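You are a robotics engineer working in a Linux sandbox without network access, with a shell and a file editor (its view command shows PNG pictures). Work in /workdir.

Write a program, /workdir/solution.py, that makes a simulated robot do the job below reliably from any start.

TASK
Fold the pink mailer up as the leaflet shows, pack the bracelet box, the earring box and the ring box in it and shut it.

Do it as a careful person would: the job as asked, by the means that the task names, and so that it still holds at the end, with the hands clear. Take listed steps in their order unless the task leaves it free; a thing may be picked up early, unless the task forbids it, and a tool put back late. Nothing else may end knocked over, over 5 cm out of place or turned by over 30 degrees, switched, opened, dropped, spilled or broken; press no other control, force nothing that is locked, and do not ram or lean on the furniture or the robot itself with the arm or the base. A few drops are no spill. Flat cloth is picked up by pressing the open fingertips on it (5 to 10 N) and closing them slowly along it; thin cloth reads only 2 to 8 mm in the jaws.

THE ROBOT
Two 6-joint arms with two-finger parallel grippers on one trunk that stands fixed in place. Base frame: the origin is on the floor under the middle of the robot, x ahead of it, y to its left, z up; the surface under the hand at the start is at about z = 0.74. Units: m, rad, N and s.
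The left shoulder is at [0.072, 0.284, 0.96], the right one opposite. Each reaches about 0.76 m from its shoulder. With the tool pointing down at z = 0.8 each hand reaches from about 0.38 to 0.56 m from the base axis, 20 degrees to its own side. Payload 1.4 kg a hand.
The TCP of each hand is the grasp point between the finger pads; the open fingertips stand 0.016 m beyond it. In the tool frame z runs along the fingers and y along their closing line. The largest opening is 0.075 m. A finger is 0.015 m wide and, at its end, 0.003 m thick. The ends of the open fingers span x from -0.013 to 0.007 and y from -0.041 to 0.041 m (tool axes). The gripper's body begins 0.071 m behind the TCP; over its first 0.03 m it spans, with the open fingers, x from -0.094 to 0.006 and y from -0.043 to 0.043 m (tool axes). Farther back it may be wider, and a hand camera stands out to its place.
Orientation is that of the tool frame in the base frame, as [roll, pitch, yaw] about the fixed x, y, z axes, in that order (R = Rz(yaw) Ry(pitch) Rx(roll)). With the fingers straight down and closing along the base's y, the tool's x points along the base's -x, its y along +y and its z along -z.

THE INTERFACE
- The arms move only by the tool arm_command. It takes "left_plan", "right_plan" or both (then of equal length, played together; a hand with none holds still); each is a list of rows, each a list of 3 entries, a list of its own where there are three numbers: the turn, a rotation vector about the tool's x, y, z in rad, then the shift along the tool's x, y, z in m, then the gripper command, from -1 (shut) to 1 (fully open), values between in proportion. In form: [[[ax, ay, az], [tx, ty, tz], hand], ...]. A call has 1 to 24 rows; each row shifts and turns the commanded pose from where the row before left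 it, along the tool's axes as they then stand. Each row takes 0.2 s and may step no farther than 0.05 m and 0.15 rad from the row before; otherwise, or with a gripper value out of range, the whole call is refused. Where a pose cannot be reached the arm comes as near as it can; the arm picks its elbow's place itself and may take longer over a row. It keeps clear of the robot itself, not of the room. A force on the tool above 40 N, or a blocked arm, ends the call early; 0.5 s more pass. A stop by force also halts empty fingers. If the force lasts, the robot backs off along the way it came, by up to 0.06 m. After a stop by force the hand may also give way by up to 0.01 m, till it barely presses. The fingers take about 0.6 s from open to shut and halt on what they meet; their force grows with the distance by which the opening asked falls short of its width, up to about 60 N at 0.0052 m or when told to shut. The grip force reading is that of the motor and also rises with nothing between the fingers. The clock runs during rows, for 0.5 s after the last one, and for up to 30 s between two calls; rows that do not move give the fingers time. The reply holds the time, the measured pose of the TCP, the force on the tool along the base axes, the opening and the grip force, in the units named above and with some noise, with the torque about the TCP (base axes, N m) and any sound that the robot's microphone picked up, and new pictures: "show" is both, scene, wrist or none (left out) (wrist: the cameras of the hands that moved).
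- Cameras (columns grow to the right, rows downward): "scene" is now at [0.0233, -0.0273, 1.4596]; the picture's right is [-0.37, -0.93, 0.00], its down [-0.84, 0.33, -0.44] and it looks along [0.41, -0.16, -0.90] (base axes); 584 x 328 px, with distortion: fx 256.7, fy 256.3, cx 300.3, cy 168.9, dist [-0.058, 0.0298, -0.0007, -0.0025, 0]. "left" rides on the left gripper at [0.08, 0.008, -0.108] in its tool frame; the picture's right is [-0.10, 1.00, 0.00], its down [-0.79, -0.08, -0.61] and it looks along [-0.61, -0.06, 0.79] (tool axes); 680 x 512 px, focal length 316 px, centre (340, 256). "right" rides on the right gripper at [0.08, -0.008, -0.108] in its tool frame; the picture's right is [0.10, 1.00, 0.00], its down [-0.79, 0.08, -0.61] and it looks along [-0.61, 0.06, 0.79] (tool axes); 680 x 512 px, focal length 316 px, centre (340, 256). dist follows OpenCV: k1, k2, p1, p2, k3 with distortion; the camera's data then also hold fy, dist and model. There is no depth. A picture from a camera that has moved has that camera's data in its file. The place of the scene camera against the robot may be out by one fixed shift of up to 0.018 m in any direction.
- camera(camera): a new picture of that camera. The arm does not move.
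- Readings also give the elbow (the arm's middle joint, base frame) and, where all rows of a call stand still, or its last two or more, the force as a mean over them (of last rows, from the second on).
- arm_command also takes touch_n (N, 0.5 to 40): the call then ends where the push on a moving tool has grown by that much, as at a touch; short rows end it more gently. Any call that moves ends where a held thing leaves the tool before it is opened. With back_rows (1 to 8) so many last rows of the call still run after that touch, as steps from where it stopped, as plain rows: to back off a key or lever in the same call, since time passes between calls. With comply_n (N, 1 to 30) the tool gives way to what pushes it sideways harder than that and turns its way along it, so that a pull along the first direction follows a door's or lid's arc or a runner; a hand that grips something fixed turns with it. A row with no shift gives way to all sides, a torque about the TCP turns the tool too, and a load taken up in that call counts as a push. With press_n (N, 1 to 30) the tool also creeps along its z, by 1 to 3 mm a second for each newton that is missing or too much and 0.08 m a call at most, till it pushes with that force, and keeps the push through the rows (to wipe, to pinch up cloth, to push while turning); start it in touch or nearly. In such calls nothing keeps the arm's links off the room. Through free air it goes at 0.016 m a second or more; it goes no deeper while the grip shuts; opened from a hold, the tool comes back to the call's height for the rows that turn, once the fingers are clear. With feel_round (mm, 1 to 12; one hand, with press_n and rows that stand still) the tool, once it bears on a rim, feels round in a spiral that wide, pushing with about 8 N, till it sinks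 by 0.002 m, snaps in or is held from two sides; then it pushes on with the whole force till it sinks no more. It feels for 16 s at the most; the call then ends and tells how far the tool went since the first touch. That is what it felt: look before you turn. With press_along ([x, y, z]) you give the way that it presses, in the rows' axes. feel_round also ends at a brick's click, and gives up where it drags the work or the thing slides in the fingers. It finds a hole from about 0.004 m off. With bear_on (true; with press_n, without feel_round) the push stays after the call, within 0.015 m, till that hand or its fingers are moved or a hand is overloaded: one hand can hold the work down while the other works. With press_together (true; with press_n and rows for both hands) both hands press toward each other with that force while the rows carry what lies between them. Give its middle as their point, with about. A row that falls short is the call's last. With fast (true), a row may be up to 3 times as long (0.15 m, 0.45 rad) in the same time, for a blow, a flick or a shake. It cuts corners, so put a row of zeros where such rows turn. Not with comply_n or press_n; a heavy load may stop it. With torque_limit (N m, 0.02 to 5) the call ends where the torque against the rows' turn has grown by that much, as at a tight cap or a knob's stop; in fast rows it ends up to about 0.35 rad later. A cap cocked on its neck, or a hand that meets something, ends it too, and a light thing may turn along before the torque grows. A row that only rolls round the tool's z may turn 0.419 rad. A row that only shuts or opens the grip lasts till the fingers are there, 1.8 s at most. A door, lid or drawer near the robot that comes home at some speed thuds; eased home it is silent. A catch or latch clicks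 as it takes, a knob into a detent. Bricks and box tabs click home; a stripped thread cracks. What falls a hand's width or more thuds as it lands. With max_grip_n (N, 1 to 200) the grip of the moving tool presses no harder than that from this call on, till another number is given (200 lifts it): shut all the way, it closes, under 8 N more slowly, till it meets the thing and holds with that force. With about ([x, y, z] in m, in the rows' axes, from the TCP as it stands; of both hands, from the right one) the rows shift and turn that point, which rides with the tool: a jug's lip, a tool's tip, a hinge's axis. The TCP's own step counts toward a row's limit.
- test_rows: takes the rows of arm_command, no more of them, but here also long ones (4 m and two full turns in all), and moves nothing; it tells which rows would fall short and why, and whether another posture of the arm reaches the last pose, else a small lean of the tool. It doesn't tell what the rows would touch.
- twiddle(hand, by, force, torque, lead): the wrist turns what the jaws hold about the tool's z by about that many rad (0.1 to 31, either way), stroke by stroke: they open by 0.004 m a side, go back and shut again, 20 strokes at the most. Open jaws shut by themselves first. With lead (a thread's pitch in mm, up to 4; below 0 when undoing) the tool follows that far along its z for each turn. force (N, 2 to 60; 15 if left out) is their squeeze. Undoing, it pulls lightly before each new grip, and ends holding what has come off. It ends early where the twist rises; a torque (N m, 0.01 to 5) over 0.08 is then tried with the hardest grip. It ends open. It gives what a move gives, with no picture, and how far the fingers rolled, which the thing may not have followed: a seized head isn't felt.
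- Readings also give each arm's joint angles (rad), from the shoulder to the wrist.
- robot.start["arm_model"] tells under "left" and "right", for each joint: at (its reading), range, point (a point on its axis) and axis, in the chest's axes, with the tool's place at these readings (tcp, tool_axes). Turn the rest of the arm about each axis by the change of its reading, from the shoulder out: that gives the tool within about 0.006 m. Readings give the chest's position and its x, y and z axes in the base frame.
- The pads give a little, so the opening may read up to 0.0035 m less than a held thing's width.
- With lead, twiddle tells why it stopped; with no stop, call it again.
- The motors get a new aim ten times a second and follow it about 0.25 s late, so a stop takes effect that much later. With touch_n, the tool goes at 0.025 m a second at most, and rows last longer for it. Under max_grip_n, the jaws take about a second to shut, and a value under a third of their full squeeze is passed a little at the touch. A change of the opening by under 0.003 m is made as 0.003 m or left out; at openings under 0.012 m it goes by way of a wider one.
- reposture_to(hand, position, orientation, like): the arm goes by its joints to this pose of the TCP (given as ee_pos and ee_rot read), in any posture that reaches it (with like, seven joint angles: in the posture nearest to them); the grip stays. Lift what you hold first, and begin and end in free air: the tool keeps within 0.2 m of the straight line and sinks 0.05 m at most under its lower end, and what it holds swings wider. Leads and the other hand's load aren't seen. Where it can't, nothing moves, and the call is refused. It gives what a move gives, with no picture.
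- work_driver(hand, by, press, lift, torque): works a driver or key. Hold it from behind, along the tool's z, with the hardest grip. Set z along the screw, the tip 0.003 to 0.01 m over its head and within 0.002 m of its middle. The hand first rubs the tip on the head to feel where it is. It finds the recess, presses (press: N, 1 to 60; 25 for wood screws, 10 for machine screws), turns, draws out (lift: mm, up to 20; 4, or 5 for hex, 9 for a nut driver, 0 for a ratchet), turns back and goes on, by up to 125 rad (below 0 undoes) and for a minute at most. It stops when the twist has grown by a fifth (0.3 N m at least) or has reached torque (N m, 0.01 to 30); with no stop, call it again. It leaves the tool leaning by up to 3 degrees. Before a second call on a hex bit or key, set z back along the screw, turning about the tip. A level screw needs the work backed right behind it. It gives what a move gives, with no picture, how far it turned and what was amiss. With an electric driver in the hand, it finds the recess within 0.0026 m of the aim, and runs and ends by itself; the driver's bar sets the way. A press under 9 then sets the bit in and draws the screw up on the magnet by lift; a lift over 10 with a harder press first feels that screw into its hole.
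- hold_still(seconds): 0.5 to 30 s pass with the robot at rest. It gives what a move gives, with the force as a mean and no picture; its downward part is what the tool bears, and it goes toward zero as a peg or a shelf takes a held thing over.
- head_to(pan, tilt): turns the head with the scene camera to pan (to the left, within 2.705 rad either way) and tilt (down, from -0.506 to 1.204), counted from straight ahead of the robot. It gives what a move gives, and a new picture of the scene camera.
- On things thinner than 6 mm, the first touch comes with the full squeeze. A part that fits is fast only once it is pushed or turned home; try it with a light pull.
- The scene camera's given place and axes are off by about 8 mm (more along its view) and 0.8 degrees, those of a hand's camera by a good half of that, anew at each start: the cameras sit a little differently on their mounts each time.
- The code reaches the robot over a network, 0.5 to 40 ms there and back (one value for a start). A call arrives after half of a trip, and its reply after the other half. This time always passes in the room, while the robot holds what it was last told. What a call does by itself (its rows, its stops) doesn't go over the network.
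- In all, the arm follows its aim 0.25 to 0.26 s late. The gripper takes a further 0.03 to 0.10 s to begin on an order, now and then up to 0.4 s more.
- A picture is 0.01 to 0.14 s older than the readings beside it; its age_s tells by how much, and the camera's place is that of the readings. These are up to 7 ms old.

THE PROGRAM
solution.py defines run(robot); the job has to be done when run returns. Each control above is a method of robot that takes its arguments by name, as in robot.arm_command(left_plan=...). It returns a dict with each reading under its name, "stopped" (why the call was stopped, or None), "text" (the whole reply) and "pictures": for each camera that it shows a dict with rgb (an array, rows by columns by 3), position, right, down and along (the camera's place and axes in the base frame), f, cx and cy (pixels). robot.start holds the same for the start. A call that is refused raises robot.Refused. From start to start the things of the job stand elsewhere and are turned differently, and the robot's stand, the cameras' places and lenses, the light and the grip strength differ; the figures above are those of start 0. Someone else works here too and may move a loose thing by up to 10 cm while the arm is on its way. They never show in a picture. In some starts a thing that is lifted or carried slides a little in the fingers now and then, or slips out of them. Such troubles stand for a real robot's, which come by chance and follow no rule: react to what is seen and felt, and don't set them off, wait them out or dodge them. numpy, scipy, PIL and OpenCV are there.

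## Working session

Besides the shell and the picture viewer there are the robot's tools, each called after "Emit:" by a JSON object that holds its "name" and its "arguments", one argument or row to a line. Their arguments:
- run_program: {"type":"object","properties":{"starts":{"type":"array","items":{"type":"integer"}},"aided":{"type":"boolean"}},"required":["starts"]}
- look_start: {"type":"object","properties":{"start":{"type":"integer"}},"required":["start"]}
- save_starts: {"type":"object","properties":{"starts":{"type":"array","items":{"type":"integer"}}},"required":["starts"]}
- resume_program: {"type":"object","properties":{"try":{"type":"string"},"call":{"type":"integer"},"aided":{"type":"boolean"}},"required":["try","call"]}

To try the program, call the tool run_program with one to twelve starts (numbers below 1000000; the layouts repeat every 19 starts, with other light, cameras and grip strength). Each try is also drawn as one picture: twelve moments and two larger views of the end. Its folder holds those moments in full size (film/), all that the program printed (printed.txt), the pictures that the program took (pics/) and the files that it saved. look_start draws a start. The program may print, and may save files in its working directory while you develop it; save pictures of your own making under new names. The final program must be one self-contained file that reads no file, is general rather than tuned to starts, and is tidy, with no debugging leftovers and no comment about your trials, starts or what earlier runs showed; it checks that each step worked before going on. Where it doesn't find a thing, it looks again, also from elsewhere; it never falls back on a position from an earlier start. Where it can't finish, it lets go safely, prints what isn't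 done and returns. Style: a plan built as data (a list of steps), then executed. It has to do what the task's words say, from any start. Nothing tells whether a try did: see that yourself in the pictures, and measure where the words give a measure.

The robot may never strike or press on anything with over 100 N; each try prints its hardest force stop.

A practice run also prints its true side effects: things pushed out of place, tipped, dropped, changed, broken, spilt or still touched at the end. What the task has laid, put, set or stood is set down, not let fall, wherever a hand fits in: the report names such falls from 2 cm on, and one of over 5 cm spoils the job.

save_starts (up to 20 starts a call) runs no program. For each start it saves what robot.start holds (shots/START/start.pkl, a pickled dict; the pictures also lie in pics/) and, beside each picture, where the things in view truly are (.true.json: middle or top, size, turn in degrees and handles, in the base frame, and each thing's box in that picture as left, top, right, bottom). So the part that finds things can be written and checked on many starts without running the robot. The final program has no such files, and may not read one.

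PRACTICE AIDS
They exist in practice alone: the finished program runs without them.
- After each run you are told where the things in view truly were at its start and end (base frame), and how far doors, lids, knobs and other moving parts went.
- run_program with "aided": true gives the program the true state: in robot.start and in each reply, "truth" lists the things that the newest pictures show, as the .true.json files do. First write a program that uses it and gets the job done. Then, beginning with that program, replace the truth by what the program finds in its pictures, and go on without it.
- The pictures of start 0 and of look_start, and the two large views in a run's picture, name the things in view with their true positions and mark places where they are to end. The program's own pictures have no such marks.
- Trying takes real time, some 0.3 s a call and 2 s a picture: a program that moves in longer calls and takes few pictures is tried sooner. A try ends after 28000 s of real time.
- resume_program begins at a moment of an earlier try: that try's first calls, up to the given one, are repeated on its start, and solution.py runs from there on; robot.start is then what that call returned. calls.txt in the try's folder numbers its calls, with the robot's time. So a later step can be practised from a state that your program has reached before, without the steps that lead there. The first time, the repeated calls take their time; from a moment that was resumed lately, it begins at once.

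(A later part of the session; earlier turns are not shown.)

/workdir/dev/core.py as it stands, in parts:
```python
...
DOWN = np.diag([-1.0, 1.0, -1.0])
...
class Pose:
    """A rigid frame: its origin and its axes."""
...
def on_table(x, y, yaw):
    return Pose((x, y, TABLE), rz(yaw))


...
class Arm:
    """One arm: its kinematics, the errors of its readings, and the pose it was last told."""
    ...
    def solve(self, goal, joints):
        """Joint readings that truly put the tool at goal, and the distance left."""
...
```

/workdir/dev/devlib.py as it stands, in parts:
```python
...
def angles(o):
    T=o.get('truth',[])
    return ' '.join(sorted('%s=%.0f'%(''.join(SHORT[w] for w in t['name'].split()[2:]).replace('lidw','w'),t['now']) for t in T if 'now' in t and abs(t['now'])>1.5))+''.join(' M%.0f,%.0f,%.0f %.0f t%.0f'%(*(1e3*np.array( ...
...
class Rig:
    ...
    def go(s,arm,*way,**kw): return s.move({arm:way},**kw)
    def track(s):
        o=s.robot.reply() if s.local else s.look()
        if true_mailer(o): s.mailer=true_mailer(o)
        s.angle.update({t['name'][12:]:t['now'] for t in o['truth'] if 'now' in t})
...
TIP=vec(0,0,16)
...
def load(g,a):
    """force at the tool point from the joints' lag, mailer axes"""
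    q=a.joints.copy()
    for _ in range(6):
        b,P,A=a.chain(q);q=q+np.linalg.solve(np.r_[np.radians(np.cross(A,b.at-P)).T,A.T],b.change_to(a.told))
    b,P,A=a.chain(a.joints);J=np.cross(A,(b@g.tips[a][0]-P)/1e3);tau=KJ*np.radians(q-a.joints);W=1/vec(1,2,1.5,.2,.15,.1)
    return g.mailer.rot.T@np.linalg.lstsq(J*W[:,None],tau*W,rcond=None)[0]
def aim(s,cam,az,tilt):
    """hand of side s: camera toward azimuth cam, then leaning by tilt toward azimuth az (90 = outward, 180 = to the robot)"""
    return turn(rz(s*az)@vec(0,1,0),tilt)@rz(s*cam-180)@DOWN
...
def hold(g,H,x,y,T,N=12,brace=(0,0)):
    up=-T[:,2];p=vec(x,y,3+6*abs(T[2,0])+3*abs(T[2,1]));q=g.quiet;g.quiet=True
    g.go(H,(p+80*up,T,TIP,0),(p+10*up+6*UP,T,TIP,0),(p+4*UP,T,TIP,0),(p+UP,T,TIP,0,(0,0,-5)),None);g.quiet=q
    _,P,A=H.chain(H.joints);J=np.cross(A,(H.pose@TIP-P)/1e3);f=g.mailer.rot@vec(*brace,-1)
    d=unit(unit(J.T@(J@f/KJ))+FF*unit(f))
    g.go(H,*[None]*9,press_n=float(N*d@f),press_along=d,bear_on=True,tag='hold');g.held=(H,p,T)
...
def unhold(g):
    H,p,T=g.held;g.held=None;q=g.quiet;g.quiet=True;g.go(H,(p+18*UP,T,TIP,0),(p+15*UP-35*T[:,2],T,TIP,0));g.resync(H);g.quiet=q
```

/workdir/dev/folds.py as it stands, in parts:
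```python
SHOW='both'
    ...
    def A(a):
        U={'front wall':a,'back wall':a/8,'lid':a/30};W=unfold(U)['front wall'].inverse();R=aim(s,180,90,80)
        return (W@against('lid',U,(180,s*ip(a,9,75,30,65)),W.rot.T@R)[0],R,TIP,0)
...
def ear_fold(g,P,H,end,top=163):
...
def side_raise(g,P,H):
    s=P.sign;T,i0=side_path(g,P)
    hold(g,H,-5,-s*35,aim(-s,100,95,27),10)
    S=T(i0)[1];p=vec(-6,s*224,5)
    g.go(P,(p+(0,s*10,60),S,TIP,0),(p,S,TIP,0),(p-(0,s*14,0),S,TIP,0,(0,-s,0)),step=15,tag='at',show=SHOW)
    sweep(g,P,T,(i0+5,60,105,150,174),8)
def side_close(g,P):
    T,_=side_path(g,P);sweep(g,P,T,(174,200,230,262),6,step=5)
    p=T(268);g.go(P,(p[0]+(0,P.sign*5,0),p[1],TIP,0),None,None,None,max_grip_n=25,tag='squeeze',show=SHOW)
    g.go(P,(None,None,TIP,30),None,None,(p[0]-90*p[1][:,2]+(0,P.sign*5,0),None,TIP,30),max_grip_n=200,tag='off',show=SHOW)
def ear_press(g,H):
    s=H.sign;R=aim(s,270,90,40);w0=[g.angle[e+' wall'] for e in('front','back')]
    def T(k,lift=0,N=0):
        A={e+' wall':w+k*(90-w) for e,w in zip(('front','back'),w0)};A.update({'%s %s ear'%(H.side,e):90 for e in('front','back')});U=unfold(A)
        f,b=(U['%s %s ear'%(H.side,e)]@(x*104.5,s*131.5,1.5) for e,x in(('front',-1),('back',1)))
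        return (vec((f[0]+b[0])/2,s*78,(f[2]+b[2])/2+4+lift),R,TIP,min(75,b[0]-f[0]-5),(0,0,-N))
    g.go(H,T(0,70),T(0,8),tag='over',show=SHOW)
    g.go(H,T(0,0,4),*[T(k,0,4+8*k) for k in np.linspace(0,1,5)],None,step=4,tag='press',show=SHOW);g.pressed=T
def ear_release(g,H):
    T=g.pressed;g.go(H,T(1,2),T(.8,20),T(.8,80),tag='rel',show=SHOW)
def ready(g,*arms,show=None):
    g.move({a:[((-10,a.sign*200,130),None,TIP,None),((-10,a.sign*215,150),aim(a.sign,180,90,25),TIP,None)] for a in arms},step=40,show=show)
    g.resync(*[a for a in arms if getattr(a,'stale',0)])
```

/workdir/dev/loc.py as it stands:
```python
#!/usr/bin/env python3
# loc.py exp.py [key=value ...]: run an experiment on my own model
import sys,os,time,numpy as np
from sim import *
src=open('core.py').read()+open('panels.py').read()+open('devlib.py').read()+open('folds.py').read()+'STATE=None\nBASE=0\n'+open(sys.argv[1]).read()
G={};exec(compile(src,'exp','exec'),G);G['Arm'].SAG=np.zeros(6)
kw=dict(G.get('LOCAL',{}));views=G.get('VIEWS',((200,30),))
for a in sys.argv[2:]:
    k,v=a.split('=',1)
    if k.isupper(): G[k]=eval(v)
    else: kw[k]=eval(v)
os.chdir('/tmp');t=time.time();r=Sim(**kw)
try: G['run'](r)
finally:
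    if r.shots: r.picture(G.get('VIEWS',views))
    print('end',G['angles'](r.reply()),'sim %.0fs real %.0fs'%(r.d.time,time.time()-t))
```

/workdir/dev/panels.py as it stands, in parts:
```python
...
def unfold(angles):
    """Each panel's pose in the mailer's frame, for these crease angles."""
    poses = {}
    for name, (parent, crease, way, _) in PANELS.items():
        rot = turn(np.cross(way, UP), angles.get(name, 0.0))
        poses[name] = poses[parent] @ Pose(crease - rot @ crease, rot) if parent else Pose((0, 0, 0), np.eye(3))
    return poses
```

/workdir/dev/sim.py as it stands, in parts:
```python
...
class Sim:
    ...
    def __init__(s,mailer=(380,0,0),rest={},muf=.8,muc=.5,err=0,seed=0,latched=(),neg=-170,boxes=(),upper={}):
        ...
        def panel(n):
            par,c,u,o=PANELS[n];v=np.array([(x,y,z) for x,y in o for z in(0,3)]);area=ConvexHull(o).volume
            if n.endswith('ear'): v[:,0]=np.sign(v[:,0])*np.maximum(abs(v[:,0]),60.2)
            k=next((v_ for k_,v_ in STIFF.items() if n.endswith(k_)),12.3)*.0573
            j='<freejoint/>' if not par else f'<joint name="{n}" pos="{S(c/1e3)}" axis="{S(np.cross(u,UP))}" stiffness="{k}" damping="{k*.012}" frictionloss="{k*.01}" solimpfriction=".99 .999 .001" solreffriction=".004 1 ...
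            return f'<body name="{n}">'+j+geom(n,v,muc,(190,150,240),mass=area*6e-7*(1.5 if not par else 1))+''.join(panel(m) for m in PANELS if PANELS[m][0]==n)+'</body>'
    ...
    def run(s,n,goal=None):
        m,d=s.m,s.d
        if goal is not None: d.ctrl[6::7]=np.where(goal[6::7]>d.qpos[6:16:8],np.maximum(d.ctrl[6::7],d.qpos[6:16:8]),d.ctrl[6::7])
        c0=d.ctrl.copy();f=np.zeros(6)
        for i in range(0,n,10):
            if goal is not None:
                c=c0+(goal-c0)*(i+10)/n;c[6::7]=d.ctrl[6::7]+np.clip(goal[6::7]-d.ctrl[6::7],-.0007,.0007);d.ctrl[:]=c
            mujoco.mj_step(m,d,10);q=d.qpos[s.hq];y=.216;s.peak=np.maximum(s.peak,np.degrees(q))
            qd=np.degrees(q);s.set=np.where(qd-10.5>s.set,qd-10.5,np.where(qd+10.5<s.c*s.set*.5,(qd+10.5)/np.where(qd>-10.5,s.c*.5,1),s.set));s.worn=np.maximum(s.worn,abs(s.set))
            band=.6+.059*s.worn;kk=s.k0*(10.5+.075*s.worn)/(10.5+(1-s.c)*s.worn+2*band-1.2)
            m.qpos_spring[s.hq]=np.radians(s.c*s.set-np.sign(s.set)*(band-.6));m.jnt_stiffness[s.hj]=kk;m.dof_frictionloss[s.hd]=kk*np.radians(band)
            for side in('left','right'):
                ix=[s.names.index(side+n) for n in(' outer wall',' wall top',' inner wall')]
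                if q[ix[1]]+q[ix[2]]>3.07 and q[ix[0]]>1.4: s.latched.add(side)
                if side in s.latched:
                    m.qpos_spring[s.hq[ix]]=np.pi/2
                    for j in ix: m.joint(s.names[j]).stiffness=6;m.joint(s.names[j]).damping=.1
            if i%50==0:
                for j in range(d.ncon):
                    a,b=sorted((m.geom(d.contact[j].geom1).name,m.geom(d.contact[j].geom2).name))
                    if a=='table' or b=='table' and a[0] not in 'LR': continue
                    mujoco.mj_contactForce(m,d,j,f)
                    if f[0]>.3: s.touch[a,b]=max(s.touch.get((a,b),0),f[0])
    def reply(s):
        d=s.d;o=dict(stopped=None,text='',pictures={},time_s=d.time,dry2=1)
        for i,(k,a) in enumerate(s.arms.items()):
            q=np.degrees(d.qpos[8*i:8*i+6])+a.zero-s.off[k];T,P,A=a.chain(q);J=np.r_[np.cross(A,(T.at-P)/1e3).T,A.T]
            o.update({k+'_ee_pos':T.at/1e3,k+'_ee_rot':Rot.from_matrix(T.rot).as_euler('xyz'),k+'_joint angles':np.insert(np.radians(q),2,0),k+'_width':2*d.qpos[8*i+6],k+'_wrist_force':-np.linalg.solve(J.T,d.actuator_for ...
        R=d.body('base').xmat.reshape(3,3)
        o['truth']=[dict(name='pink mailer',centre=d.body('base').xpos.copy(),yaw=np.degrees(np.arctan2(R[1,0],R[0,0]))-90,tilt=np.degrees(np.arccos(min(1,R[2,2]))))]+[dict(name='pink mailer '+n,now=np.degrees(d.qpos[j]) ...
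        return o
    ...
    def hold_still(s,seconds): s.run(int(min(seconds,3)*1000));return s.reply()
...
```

View /workdir/runs/043_start13/film.png

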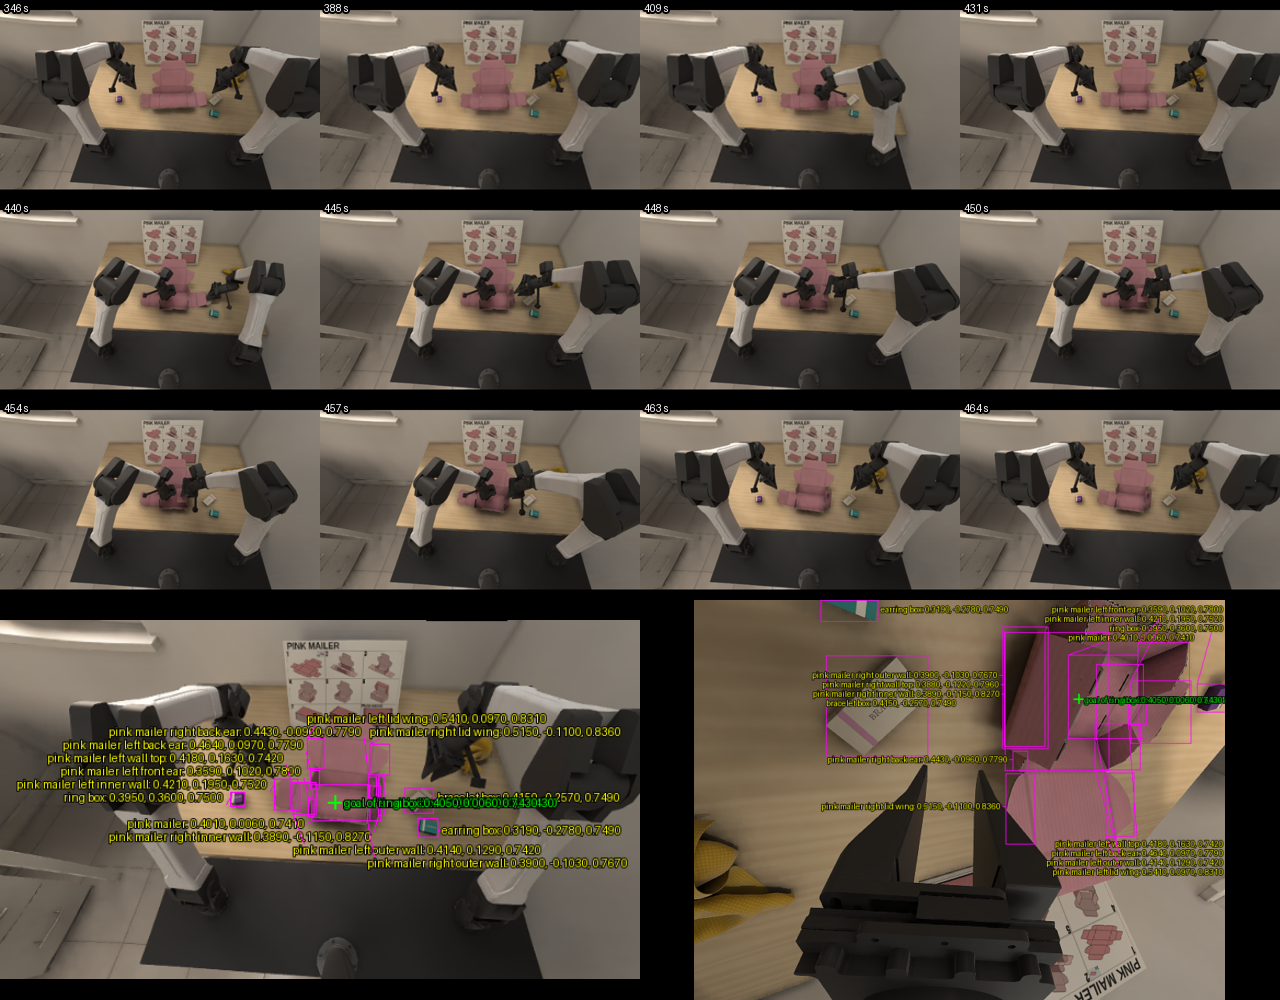

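```bash
cd /workdir/dev; python3 - <<'E'
s=open('sim.py').read()
s=s.replace('''frictionloss="{k*.01}" solimpfriction=".99 .999 .001"''','''frictionloss="{k*.01}" solimpfriction=".9999 .9999 .001"''')
old=s[s.index("            mujoco.mj_step(m,d,10);q="):s.index("            if i%50==0:")]
new=old.replace("mujoco.mj_step(m,d,10);q=","q=")+"            mujoco.mj_step(m,d,10)\n"
s=s.replace(old,new)
open('sim.py','w').write(s)
E
cat > l10.py <<'E'
LOCAL=dict(mailer=(408,-15,5),rest={'right lid wing':18,'back wall':68,'lid':-13,'front wall':68,'right inner wall':20,'left inner wall':20});VIEWS=((235,35),)
def run(robot):
    print(angles(robot.reply()));print(angles(robot.hold_still(3)));print(angles(robot.hold_still(3)))
E
./loc.py l10.py
```

```text
Li=20 Ri=20 Rw=18 b=65 f=68 lid=-13 M408,-15,740 5 t0
Li=20 Ri=20 Rw=18 b=65 f=68 lid=-13 M408,-15,740 5 t0
Li=20 Ri=20 Rw=18 b=65 f=68 lid=-13 M408,-15,740 5 t0
end Li=20 Ri=20 Rw=18 b=65 f=68 lid=-13 M408,-15,740 5 t0 sim 6s real 0s
```

```bash
cd /workdir/dev; ./loc.py l9.py | ./flt 250
```

```text
2 hold l(-2,48,6) e(-2,3,-1) F(1,0,13) Li=20 Ri=20 Rw=18 b=65 f=68 lid=-13 M408,-15,740 5 t0 
3 at r(88,-129,17) e(2,-3,-1) F(5,-2,-2) Li=20 Rbe=3 Ri=20 Rw=18 b=64 f=68 lid=-13 M408,-15,740 5 t0 Rm1~rbe:1
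4 to45 r(40,-124,27) e(2,0,2) F(5,-2,-2) Li=20 Rbe=48 Ri=20 Rw=18 b=65 f=68 lid=-13 M408,-15,740 5 t0 Rm0~rbe:2 Rm1~rbe:2
5 to90 r(28,-97,32) e(6,0,3) F(5,-3,-1) Li=20 Rbe=90 Ri=20 Rw=18 b=65 f=68 lid=-13 M408,-15,740 5 t0 Rm0~rbe:2 Rp0~rbe:2
6 to135 r(39,-67,28) e(9,-3,5) F(-3,-4,4) Li=20 Rbe=135 Ri=20 Rw=18 b=65 f=68 lid=-12 M408,-15,740 5 t0 Rp0~rbe:3
7 to138 r(40,-65,28) e(9,-3,5) F(-3,-4,4) Li=20 Rbe=138 Ri=20 Rw=18 b=64 f=68 lid=-12 M409,-15,740 5 t0 Rp0~rbe:3
8 back65 r(28,-114,27) e(0,0,1) F(-3,0,2) Li=20 Rbe=71 Ri=20 Rw=18 b=64 f=68 lid=-12 M409,-15,740 5 t0 Rp0~rbe:3
9 out r(28,-164,96) e(1,-1,-1) F(1,0,-1) Li=20 Rbe=71 Ri=20 Rw=18 b=64 f=68 lid=-12 M409,-15,740 5 t0 
11 at r(-88,-136,17) e(-3,-10,-3) F(2,-8,0) Li=20 Rbe=71 Rfe=-2 Ri=20 Rw=18 b=63 f=68 lid=-12 M409,-15,740 5 t0 Rp1~rfe:7
12 to45 r(-40,-134,21) e(-4,-10,-3) F(0,-8,0) Li=20 Rbe=71 Rfe=18 Ri=20 Rw=18 b=62 f=68 lid=-11 M421,-11,740 12 t0 Rp1~rfe:5 Rp2~riw:7
13 to90 r(-21,-104,24) e(0,-8,-3) F(3,-8,-1) Li=20 Rbe=70 Rfe=67 Ri=20 Rw=18 b=62 f=69 lid=-11 M425,-8,740 15 t0 Rp0~rfe:7 Rp1~rfe:4 Rp2~riw:11
14 to135 r(-22,-70,22) e(5,-5,-1) F(6,-5,-1) Li=20 Rbe=70 Rfe=154 Ri=20 Rw=18 b=62 f=60 lid=-11 M425,-8,740 14 t0 Rm0~rfe:12 Rp0~rfe:8
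15 to138 r(-23,-69,22) e(6,-6,0) F(7,-6,0) Li=20 Rbe=70 Rfe=154 Ri=20 Rw=18 b=62 f=59 lid=-11 M425,-8,740 14 t0 Rm0~rfe:5
16 back65 r(-26,-114,26) e(0,0,1) F(-4,1,2) Li=20 Rbe=70 Rfe=80 Ri=20 Rw=18 b=62 f=54 lid=-11 M425,-8,740 14 t0 Rm0~rfe:5
17 out r(-26,-164,95) e(0,0,0) F(0,0,-1) Li=20 Rbe=70 Rfe=80 Ri=20 Rw=18 b=62 f=54 lid=-11 M425,-8,740 14 t0 
23 hold l(-6,38,6) e(-1,3,-1) F(1,0,11) Li=20 Rbe=70 Rfe=80 Ri=20 Rw=18 b=62 f=54 lid=-11 M425,-8,740 14 t0 
 IK miss right 2 [ -7.3 70.7 43.9 88. 43.9 -30.3]
 IK miss right 77 [ -7.9 85.6 16.9 88. 41.4 -34.3]
 IK miss right 54 [ -7.7 84.3 23.2 88. 41.4 -34.3]
 IK miss right 36 [ -7.5 83.8 27.3 88. 41.3 -34.1]
 IK miss right 24 [ -7.2 84.3 29.3 88. 41.2 -33.8]
 IK miss right 14 [ -7. 85.2 30.4 88. 41.1 -33.5]
 IK miss right 6 [ -6.8 86.4 30.7 88. 41. -33.2]
end Li=20 Rbe=70 Rfe=80 Ri=20 Rw=18 b=61 f=54 lid=-11 M425,-8,740 14 t0 sim 47s real 8sTraceback (most recent call last):
  File "/workdir/dev/./loc.py", line 13, in <module>
    try: G['run'](r)
         ~~~~~~~~^^^
  File "exp", line 646, in run
  File "exp", line 617, in side_raise
  File "exp", line 425, in go
  File "exp", line 410, in move
  File "exp", line 360, in call
  File "/workdir/dev/sim.py", line 98, in arm_command
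    o=s.rows(show,max_grip_n,**kw)
  File "/workdir/dev/sim.py", line 110, in rows
    t,sh,g=kw[k+'_plan'][r];assert np.linalg.norm(t)<=.15 and np.linalg.norm(sh)<=.05
                                   ^^^^^^^^^^^^^^^^^^^^^^^^^^^^^^^^^^^^^^^^^^^^^^^^^^
AssertionError
```

View /tmp/a.png

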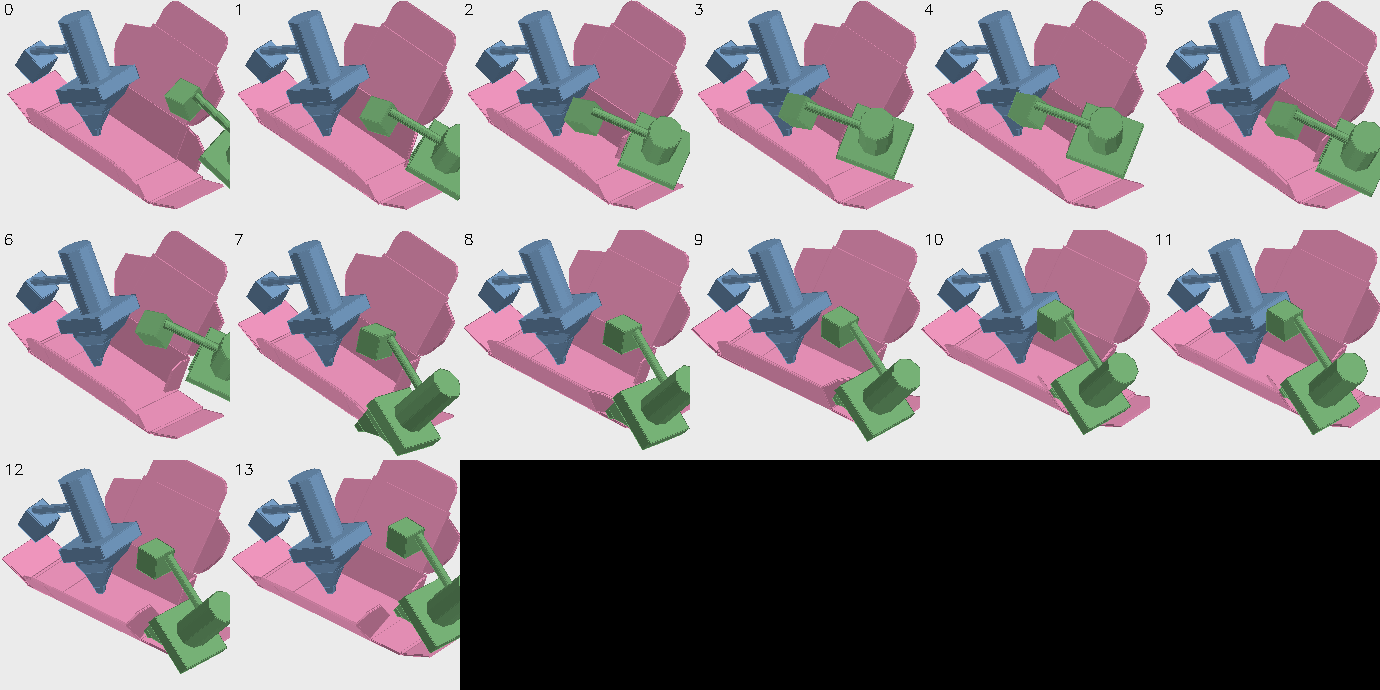

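```bash
cd /workdir/dev; cat geo.py | head -70; cat > g4.py <<'E'
from sim import *
exec(open('devlib.py').read())
st=pickle.load(open('/workdir/shots/13/start.pkl','rb'));A=Arm('right',st);Arm.SAG=np.zeros(6)
q0=A.solve(Pose((300,-250,900),DOWN),A.joints)[0]
for name,p in(('front0',(-88,-128,20)),('front90',(-25,-98,30)),('back0',(88,-128,20)),('back90',(25,-98,30))):
  print(name)
  for cam in(270,255,240,180,120,90,60):
    row=[]
    for az,t in((60,25),(90,25),(90,40),(120,25),(120,40),(150,25),(150,40),(180,20),(180,30)):
        R=aim(-1,cam,az,t);q,e=A.solve(Pose(on_table(400,0,0)@p-R@TIP,R),q0);m=np.minimum(q-A.limits[:,0],A.limits[:,1]-q)
        row.append('%d/%d:%s'%(az,t,'X' if e>1 else '%d(j%d)'%(m.min(),m.argmin())))
    print('  ',cam,' '.join(row))
print(A.limits.T)
E
python3 g4.py
```

```text
# static clearance checks on my own model
from sim import *
np.set_printoptions(precision=0,suppress=True,linewidth=200)
src=open('devlib.py').read();exec(src[src.index('def aim('):src.index('def ip(')]);TIP=vec(0,0,16)
class Geo:
    def __init__(s,**kw):
        s.r=Sim(**kw);s.m,s.d=s.r.m,s.r.d;s.M=on_table(*kw.get('mailer',(380,0,0)));s.q={k:s.r.cmd[k][1] for k in s.r.arms}
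    def place(s,x,y,yaw):
        s.M=on_table(x,y,yaw);b=s.r.bq;s.d.qpos[b:b+7]=np.r_[s.M.at/1e3,Rot.from_matrix(s.M.rot).as_quat(scalar_first=True)];mujoco.mj_kinematics(s.m,s.d)
    def fold(s,ang): s.d.qpos[s.r.hq]=np.radians([ang.get(n,0) for n in s.r.names]);mujoco.mj_kinematics(s.m,s.d)
    def put(s,side,p,rot,tp=TIP,w=0):
        a=s.r.arms[side];q,e=a.solve(s.M@Pose(np.array(p,float)-rot@tp,rot),s.q[side]);i=0 if side=='left' else 8
        s.d.qpos[i:i+6]=np.radians(q-a.zero);s.d.qpos[i+6:i+8]=w/2e3;mujoco.mj_kinematics(s.m,s.d);s.margin=np.minimum(q-a.limits[:,0],a.limits[:,1]-q).min();s.last=q;return e
    def cloud(s,n): b=s.d.body(s.m.geom(n).bodyid[0]);return s.r.shapes[n][0]@b.xmat.reshape(3,3).T+b.xpos*1e3
    def parts(s,side,skip=()): return [n for n in s.r.shapes if n[0]==side[0].upper() and n[1:] not in skip]
    def keep(s,side):
        out=99
        for n in s.parts(side,('upper','fore')):
            v=s.cloud(n);cam=n[1:] in('cam','bar');top=845 if cam else 890
            lo,hi=v[v[:,2]<top],v[v[:,2]>=top]
            if not len(lo): continue
            x=lo[:,0].min()
            if len(hi): t=(top-lo[:,None,2])/(hi[None,:,2]-lo[:,None,2]);x=min(x,(lo[:,None,0]+t*(hi[None,:,0]-lo[:,None,0])).min())
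            out=min(out,x-(156 if cam else 184))
        return out
    def floor(s,side): return min(s.cloud(n)[:,2].min() for n in s.parts(side,('p0','m0')))-740
    def dist(s,A,B,far=.06):
        return min((1e3*(mujoco.mj_geomDistance(s.m,s.d,s.m.geom(a).id,s.m.geom(b).id,far,None) or far),a,b) for a in A for b in B)
exec(src[src.index('def ip('):src.index('def nrm(')]);exec(src[src.index('def finger('):src.index('def park(')]);exec(src[src.index('def against('):src.index('def hold(')])
CARDS=list(PANELS)
import itertools
def scores(G,side,A,fn,grid,target=(),other=True,skip=(),cap=25):
    """clearance for each (cam,az,tilt); fn(R)->(point,rot,tool point,opening)"""
    G.fold(A);s=1 if side=='left' else -1;out={};K=side[0].upper();O=G.parts('right' if s>0 else 'left',('upper',)) if other else []
    cards=[c for c in CARDS if c not in skip and (c in target or G.cloud(c)[:,2].max()>748)]
    for k in grid:
        w=fn(aim(s,*k))
        if G.put(side,*w[:4])>1: continue
        sc=[(G.margin*3,'joint'),(G.keep(side)+10,'keep'),(min(G.cloud(n)[:,2].min() for n in G.parts(side,('p0','m0','p1','m1')))-743,'floor'),(2.5*(min(G.cloud(K+n)[:,2].min() for n in('p1','m1'))-743),'floor1')]
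        if min(sc)[0]>0:
            d=G.dist(G.parts(side,('p0','m0','p1','m1','upper')),cards,.03);sc.append((d[0],d[1]+'~'+d[2]))
            if d[0]>0:
                rest=[c for c in cards if c not in target]
                if rest: d=G.dist([K+n for n in('p0','m0','p1','m1')],rest,.03);sc.append((d[0]*1.5,d[1]+'~'+d[2]))
                if target:
                    for n,u in(('p',1),('m',-1)):
                        v=G.cloud(K+n+'1')
                    d=G.dist([K+'p1',K+'m1'],target,.03);sc.append((d[0]*6+6,'face'))
                if O: d=G.dist(G.parts(side,('upper',)),O,.05);sc.append((d[0]-5,d[1]+'~'+d[2]))
        v=min(sc);out[k]=(min(cap,v[0]),v[1])
    return out
def best_path(side,S,cost=.12,top=1):
    s=1 if side=='left' else -1;S=[{k:v for k,v in x.items() if v[0]>max(u[0] for u in x.values())-18} for x in S]
    Q=[Rot.from_matrix([aim(s,*k) for k in x]).as_quat() for x in S];pen=lambda x:np.array([12*np.exp(-v[0]/7) for v in x.values()])
    C=pen(S[0]);back=[]
    for i in range(1,len(S)):
        D=np.degrees(2*np.arccos(np.clip(abs(Q[i-1]@Q[i].T),0,1)));T=C[:,None]+cost*D*(1+D/40)/2;back.append(T.argmin(0));C=T.min(0)+pen(S[i])
    j=C.argmin();path=[j]
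    for b in back[::-1]: path.insert(0,b[path[0]])
    for x,j in zip(S,path): k=list(x)[j];print('  ',k,round(x[k][0]),x[k][1],'| best %.0f'%max(u[0] for u in x.values()))
front0
   270 60/25:17(j5) 90/25:14(j5) 90/40:21(j5) 120/25:8(j5) 120/40:10(j5) 150/25:1(j5) 150/40:1(j5) 180/20:X 180/30:X
   255 60/25:32(j5) 90/25:29(j5) 90/40:36(j2) 120/25:24(j5) 120/40:16(j2) 150/25:17(j5) 150/40:6(j2) 180/20:11(j5) 180/30:9(j5)
   240 60/25:46(j5) 90/25:40(j2) 90/40:38(j2) 120/25:27(j2) 120/40:18(j2) 150/25:21(j2) 150/40:8(j2) 180/20:27(j5) 180/30:21(j2)
   180 60/25:51(j3) 90/25:47(j2) 90/40:44(j2) 120/25:35(j2) 120/40:23(j2) 150/25:30(j2) 150/40:14(j2) 180/20:40(j2) 180/30:31(j2)
   120 60/25:52(j3) 90/25:45(j2) 90/40:39(j2) 120/25:34(j2) 120/40:20(j2) 150/25:31(j2) 150/40:16(j2) 180/20:42(j2) 180/30:34(j2)
   90 60/25:54(j5) 90/25:40(j2) 90/40:34(j2) 120/25:30(j2) 120/40:16(j2) 150/25:28(j2) 150/40:14(j2) 180/20:40(j2) 180/30:33(j2)
   60 60/25:25(j5) 90/25:29(j5) 90/40:23(j5) 120/25:25(j2) 120/40:11(j2) 150/25:24(j2) 150/40:10(j2) 180/20:35(j2) 180/30:29(j2)
front90
   270 60/25:14(j5) 90/25:11(j5) 90/40:16(j5) 120/25:6(j5) 120/40:6(j5) 150/25:1(j5) 150/40:1(j5) 180/20:X 180/30:X
   255 60/25:29(j5) 90/25:26(j5) 90/40:31(j5) 120/25:21(j5) 120/40:22(j5) 150/25:17(j5) 150/40:17(j5) 180/20:13(j5) 180/30:12(j5)
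   240 60/25:44(j5) 90/25:41(j5) 90/40:45(j5) 120/25:36(j5) 120/40:34(j2) 150/25:32(j5) 150/40:24(j2) 180/20:28(j5) 180/30:27(j5)
   180 60/25:39(j3) 90/25:61(j3) 90/40:49(j4) 120/25:53(j2) 120/40:40(j2) 150/25:48(j2) 150/40:31(j2) 180/20:58(j2) 180/30:48(j2)
   120 60/25:40(j3) 90/25:62(j3) 90/40:50(j4) 120/25:52(j2) 120/40:37(j2) 150/25:49(j2) 150/40:32(j2) 180/20:60(j2) 180/30:51(j2)
   90 60/25:43(j3) 90/25:58(j5) 90/40:51(j4) 120/25:47(j2) 120/40:33(j2) 150/25:45(j2) 150/40:29(j2) 180/20:57(j2) 180/30:49(j2)
   60 60/25:24(j5) 90/25:28(j5) 90/40:24(j5) 120/25:34(j5) 120/40:28(j2) 150/25:38(j5) 150/40:26(j2) 180/20:42(j5) 180/30:43(j5)
back0
   270 60/25:22(j5) 90/25:19(j5) 90/40:24(j5) 120/25:15(j5) 120/40:15(j5) 150/25:12(j5) 150/40:11(j5) 180/20:9(j5) 180/30:9(j5)
   255 60/25:23(j3) 90/25:34(j5) 90/40:39(j5) 120/25:31(j5) 120/40:30(j5) 150/25:27(j5) 150/40:26(j5) 180/20:25(j5) 180/30:25(j5)
   240 60/25:20(j3) 90/25:46(j3) 90/40:48(j4) 120/25:45(j5) 120/40:45(j5) 150/25:42(j5) 150/40:41(j5) 180/20:39(j5) 180/30:39(j5)
   180 60/25:7(j3) 90/25:40(j3) 90/40:46(j3) 120/25:62(j3) 120/40:58(j4) 150/25:73(j3) 150/40:55(j2) 180/20:62(j3) 180/30:69(j2)
   120 60/25:14(j3) 90/25:43(j3) 90/40:48(j4) 120/25:65(j3) 120/40:60(j4) 150/25:72(j2) 150/40:53(j2) 180/20:62(j3) 180/30:70(j2)
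   90 60/25:21(j3) 90/25:47(j5) 90/40:43(j5) 120/25:51(j5) 120/40:51(j5) 150/25:54(j5) 150/40:49(j2) 180/20:57(j5) 180/30:57(j5)
   60 60/25:14(j5) 90/25:17(j5) 90/40:13(j5) 120/25:21(j5) 120/40:22(j5) 150/25:25(j5) 150/40:25(j5) 180/20:27(j5) 180/30:27(j5)
back90
   270 60/25:16(j5) 90/25:13(j5) 90/40:17(j5) 120/25:9(j5) 120/40:8(j5) 150/25:5(j5) 150/40:5(j5) 180/20:1(j5) 180/30:1(j5)
   255 60/25:31(j5) 90/25:28(j5) 90/40:32(j5) 120/25:24(j5) 120/40:24(j5) 150/25:20(j5) 150/40:20(j5) 180/20:17(j5) 180/30:17(j5)
   240 60/25:35(j3) 90/25:43(j5) 90/40:47(j5) 120/25:39(j5) 120/40:38(j5) 150/25:35(j5) 150/40:35(j5) 180/20:32(j5) 180/30:32(j5)
   180 60/25:29(j3) 90/25:52(j3) 90/40:48(j4) 120/25:67(j2) 120/40:53(j2) 150/25:60(j2) 150/40:42(j2) 180/20:65(j3) 180/30:58(j2)
   120 60/25:31(j3) 90/25:54(j3) 90/40:49(j4) 120/25:64(j2) 120/40:49(j2) 150/25:60(j2) 150/40:42(j2) 180/20:64(j3) 180/30:61(j2)
   90 60/25:34(j3) 90/25:54(j5) 90/40:50(j4) 120/25:58(j5) 120/40:44(j2) 150/25:56(j2) 150/40:39(j2) 180/20:65(j5) 180/30:58(j2)
   60 60/25:21(j5) 90/25:25(j5) 90/40:21(j5) 120/25:29(j5) 120/40:30(j5) 150/25:33(j5) 150/40:33(j5) 180/20:36(j5) 180/30:37(j5)
[[-148.  -88.    2.  -88.    2. -118.]
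 [ 173.  118.  175.   88.  178.  118.]]
```

```bash
cd /workdir/dev; cat >> folds.py <<'E'
def ear_turn(g,P,H,top=145):
    s=P.sign;ear=P.side+' front ear';w0=g.angle['front wall'];R0=np.array([(0,-s,0),(0,0,-s),(1,0,0)],float).T
    def T(b,w,op=0,lift=0,f=0):
        U=unfold({'front wall':w,ear:b})[ear]
        return (U@(-56.6-30-lift,s*(89.8+26),1.5),U.rot@R0,TIP,op)
    hold(g,H,0,-s*132,aim(-s,100,95,20),10)
    g.go(P,T(18,w0+4,44,70),T(18,w0+4,44,0),tag='over',show=SHOW)
    g.go(P,T(18,w0+4,0),None,None,max_grip_n=30,tag='grip',show=SHOW)
    g.go(P,T(60,80),T(100,80),T(top,80),step=10,tag='turn',show=SHOW)
    g.go(P,T(100,82),T(76,82),T(76,70),step=10,tag='back',show=SHOW)
    g.go(P,T(76,70,24),None,None,T(76,70,24,60),max_grip_n=200,tag='off',show=SHOW)
E
cat > l9.py <<'E'
LOCAL=dict(mailer=(400,0,3),rest={'right lid wing':18,'back wall':68,'lid':-13,'front wall':68,'right inner wall':20,'left inner wall':20});VIEWS=((235,35),)
def run(robot):
    g=Rig(robot);L,R=g.arms;g.track()
    for P,H in((R,L),):
        hold(g,H,0,H.sign*45,aim(H.sign,100,95,27))
        ear_fold(g,P,H,'back',142);g.quiet=True;ready(g,P);g.quiet=False;unhold(g);g.track()
        ear_turn(g,P,H);unhold(g);g.quiet=True;ready(g,P,H);g.quiet=False;g.track()
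E
./loc.py l9.py | ./flt 250
```

```text
2 hold l(-2,48,6) e(-2,3,-1) F(1,1,13) Li=20 Ri=20 Rw=18 b=65 f=68 lid=-13 M400,-0,740 3 t0 
3 at r(88,-129,17) e(2,-3,-1) F(5,-1,-2) Li=20 Rbe=3 Ri=20 Rw=18 b=64 f=68 lid=-13 M400,-0,740 3 t0 Rm1~rbe:2
4 to45 r(40,-124,27) e(3,0,2) F(5,-2,-2) Li=20 Rbe=48 Ri=20 Rw=18 b=65 f=68 lid=-13 M400,-0,740 3 t0 Rm0~rbe:2 Rm1~rbe:2
5 to90 r(29,-97,32) e(7,0,3) F(5,-3,-2) Li=20 Rbe=90 Ri=20 Rw=18 b=65 f=68 lid=-13 M400,-0,740 3 t0 Rm0~rbe:2 Rp0~rbe:3
6 to135 r(39,-67,28) e(9,-3,5) F(-3,-4,4) Li=20 Rbe=135 Ri=20 Rw=18 b=65 f=68 lid=-12 M400,-0,740 3 t0 Rp0~rbe:3
7 to142 r(43,-63,27) e(9,-3,5) F(-3,-4,4) Li=20 Rbe=143 Ri=20 Rw=18 b=64 f=68 lid=-12 M401,-0,740 3 t0 Rp0~rbe:3
8 back65 r(28,-114,27) e(0,0,1) F(-3,0,2) Li=20 Rbe=73 Ri=20 Rw=18 b=64 f=68 lid=-12 M401,-0,740 3 t0 Rp0~rbe:3
9 out r(28,-164,96) e(0,0,-1) F(1,0,-1) Li=20 Rbe=73 Ri=20 Rw=18 b=64 f=68 lid=-12 M401,-0,740 3 t0 
14 hold l(-2,134,5) e(-2,2,-1) F(2,0,11) Li=20 Rbe=73 Ri=20 Rw=18 b=63 f=68 lid=-12 M401,-0,740 3 t0 Lm0~low:2 Lp0~low:14
15 over r(-58,-114,34) e(0,1,1) F(-1,0,3) w44 Li=20 Rbe=73 Ri=20 Rw=18 b=63 f=68 lid=-12 M401,-0,740 3 t0 Lm0~low:2 Lp0~low:13
16 grip r(-57,-116,33) e(2,-1,1) F(-1,-1,2) w3 Li=20 Rbe=73 Rfe=17 Ri=20 Rw=18 b=63 f=72 lid=-12 M402,-0,740 4 t0 Lm0~low:2 Lp0~low:20 Rm0~rfe:8 Rm1~rfe:8 Rp0~rfe:8 Rp1~rfe:8
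17 turn r(-43,-69,35) e(4,-1,1) F(1,-1,0) w3 Li=20 Rbe=73 Rfe=143 Ri=20 Rw=18 b=63 f=79 lid=-11 M403,-1,740 4 t0 Lm0~low:3 Lp0~low:12 Rm0~rfe:11 Rm1~rfe:9 Rp0~rfe:14 Rp1~rfe:16
18 back r(-40,-97,40) e(3,-1,1) F(3,-1,1) w3 Li=20 Rbe=73 Rfe=76 Ri=20 Rw=18 b=62 f=69 lid=-11 M403,-1,741 4 t0 Lm0~low:3 Lp0~low:12 Rm0~rfe:11 Rm1~rfe:14 Rp0~rfe:9 Rp1~rfe:8
19 off r(-63,-96,94) e(0,0,-1) F(1,0,-1) w24 Li=20 Rbe=73 Rfe=74 Ri=20 Rw=18 b=62 f=68 lid=-11 M403,-1,740 4 t0 Lm0~low:3 Lp0~low:12
end Li=20 Rbe=73 Rfe=74 Ri=20 Rw=18 b=62 f=68 lid=-11 M403,-1,740 4 t0 sim 45s real 10s
```

View /tmp/a.png

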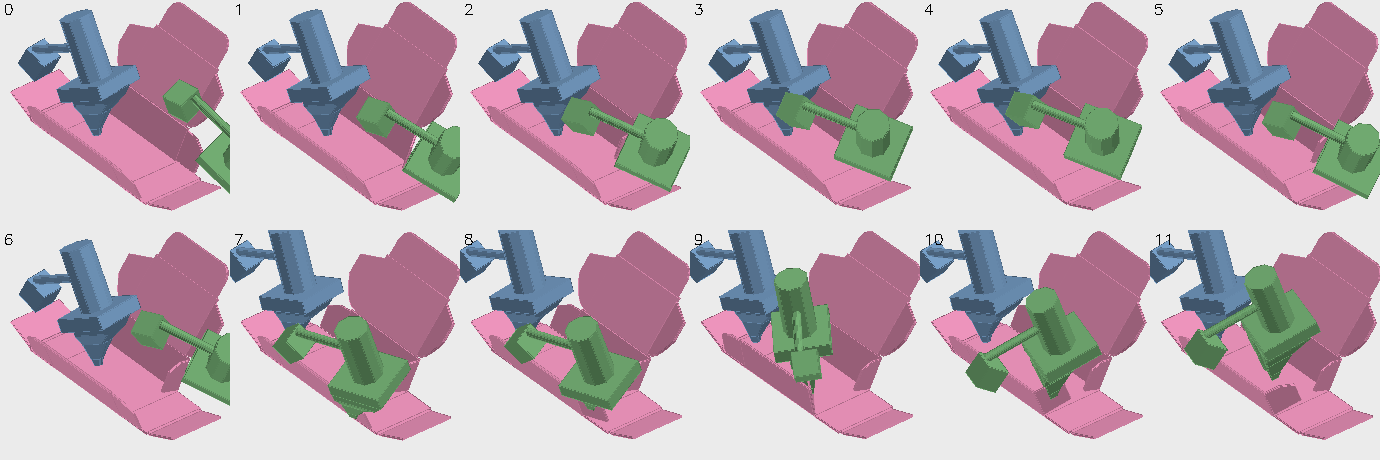

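```bash
cd /workdir/dev; cat > e24.py <<'E'
LOCAL=dict(mailer=(400,0,0),rest={'right lid wing':18,'back wall':68,'lid':-13,'front wall':68,'right inner wall':20,'left inner wall':20,'right front ear':74,'left front ear':74,'right back ear':73,'left back ear':74});VIEWS=((180,15),(270,20))
def run(robot):
    g=Rig(robot);L,R=g.arms;g.angle={'back wall':66,'lid':-13,'front wall':68};g.track();P,H=R,L
    side_raise(g,P,H);unhold(g);g.track();ear_press(g,H);side_close(g,P);ear_release(g,H);ready(g,L,R,show='both');g.track()
E
./loc.py e24.py | sed 's/Rw=18 //; s/Li=20 //' | ./flt 330
```

```text
2 hold l(-7,38,6) e(-2,3,-1) F(1,0,11) Lbe=74 Lfe=74 Rbe=73 Rfe=74 Ri=20 b=65 f=68 lid=-13 M400,-0,740 0 t0 
4 at r(-7,-207,5) e(-1,3,0) F(4,-1,-2) Lbe=74 Lfe=74 Rbe=73 Rfe=74 Ri=20 b=64 f=68 lid=-12 M400,-0,740 0 t0 
5 to60 r(-4,-179,77) e(2,-1,1) F(4,-4,-1) Lbe=74 Lfe=74 Rbe=73 Rfe=74 Ri=31 Ro=26 Rt=7 b=64 f=68 lid=-12 M400,-0,740 0 t0 Rp0~riw:2 Rp1~riw:0
6 to105 r(-4,-116,108) e(2,2,4) F(4,-3,1) w38 Lbe=74 Lfe=74 Rbe=73 Rfe=74 Ri=37 Ro=58 Rt=13 b=64 f=68 lid=-12 M401,-0,740 0 t0 Rp0~riw:3 rfe~row:0
7 to150 r(-5,-61,92) e(1,-3,-1) F(0,-3,1) w75 Lbe=74 Lfe=74 Rbe=83 Rfe=84 Ri=39 Ro=78 Rt=37 b=61 f=65 lid=-12 M401,-0,740 0 t0 Rp0~riw:3 rbe~row:1 rfe~row:1
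8 to174 r(-5,-51,76) e(1,-3,0) F(-3,-4,5) w65 Lbe=74 Lfe=74 Rbe=84 Rfe=85 Ri=41 Ro=81 Rt=52 b=61 f=65 lid=-12 M401,-0,740 0 t0 Rp0~riw:3 rbe~row:1 rfe~row:1
12 over l(1,77,76) e(-1,-1,1) F(-1,0,1) w75 Lbe=74 Lfe=74 Rbe=84 Rfe=84 Ri=41 Ro=80 Rt=53 b=61 f=65 lid=-12 M401,-0,740 0 t0 Rp0~riw:3 rbe~row:0 rfe~row:1
13 press l(-3,85,47) e(-3,7,-6) F(-2,3,15) w24 Lbe=69 Lfe=73 Rbe=88 Rfe=85 Ri=41 Ro=80 Rt=52 b=85 f=70 lid=-11 M401,-0,740 0 t0 Lm1~lbe:10 Lp1~lfe:5 Rp0~riw:3 rbe~row:1 rfe~row:1
14 to200 r(-5,-52,60) e(1,-5,3) F(-5,-6,12) w50 Lbe=68 Lfe=72 Rbe=88 Rfe=90 Ri=59 Ro=83 Rt=53 b=85 f=70 lid=-11 M401,-0,740 0 t0 Lm1~lbe:11 Lp1~lfe:4 Rm0~row:11 Rp0~riw:8 rbe~row:1 rfe~riw:19 rfe~row:2
15 to230 r(-3,-59,41) e(3,-1,5) F(-4,-4,9) w37 Lbe=67 Lfe=72 Rbe=89 Rfe=88 Ri=80 Ro=88 Rt=57 b=86 f=70 lid=-11 M401,-0,740 0 t0 Lm1~lbe:11 Lp1~lfe:4 Rm0~row:15 Rp0~riw:9 rbe~row:1 rfe~riw:25 rfe~row:3 rfe~rwt:15
16 to262 r(-2,-78,31) e(4,0,8) F(-5,-5,12) w17 Lbe=65 Lfe=71 Rbe=89 Rfe=89 Ri=113 Ro=89 Rt=54 b=86 f=71 lid=-12 M401,-0,740 0 t0 Lm1~lbe:12 Lp1~lfe:5 Rm0~row:17 Rp0~riw:15 rbe~riw:7 rbe~row:2 rfe~riw:117 rfe~row:7 rfe~rwt:181
17 squeeze r(-2,-90,29) e(4,-3,6) F(-3,-5,10) w9 Lbe=61 Lfe=67 Rbe=89 Rfe=90 Ri=95 Ro=89 Rt=85 b=86 f=74 lid=-12 M401,-0,740 0 t0 Lm1~lbe:17 Lp1~lfe:5 Rm0~row:25 Rm1~row:16 Rp0~riw:23 Rp1~riw:10 rbe~riw:22 rbe~row:4 rfe~riw:168 rfe~row:9 rfe~rwt:525
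18 off r(-40,-88,106) e(0,0,-1) F(1,0,-1) w30 Lbe=54 Lfe=62 Rbe=89 Rfe=90 Ri=90 Ro=89 Rt=88 b=87 f=79 lid=-12 M403,-2,740 1 t0 Lm1~lbe:17 Lp1~lfe:5 Rm1~row:7 Rp0~riw:4 rbe~riw:16 rbe~row:3 rfe~riw:52 rfe~row:1 rfe~rwt:398
19 rel l(1,78,137) e(1,0,0) F(1,0,-1) w34 Lbe=58 Lfe=62 Rbe=89 Rfe=89 Ri=90 Ro=90 Rt=89 b=81 f=81 lid=-11 M402,-5,740 2 t0 Lm1~lbe:13 Lp1~lfe:5 rbe~riw:3 rbe~row:1 rbe~rwt:3 rfe~riw:3 rfe~row:1 rfe~rwt:82
20 l(-10,215,150) e(0,0,0) F(4,1,0) w34 r(-10,-215,150) e(0,0,0) F(-5,1,0) w30 Lbe=58 Lfe=62 Rbe=89 Rfe=89 Ri=90 Ro=90 Rt=90 b=81 f=81 lid=-11 M402,-5,740 2 t0 rbe~row:1 rbe~rwt:4 rfe~row:1 rfe~rwt:13
end Lbe=58 Lfe=62 Rbe=89 Rfe=89 Ri=90 Ro=90 Rt=90 b=81 f=81 lid=-11 M402,-5,740 2 t0 sim 43s real 11s
```

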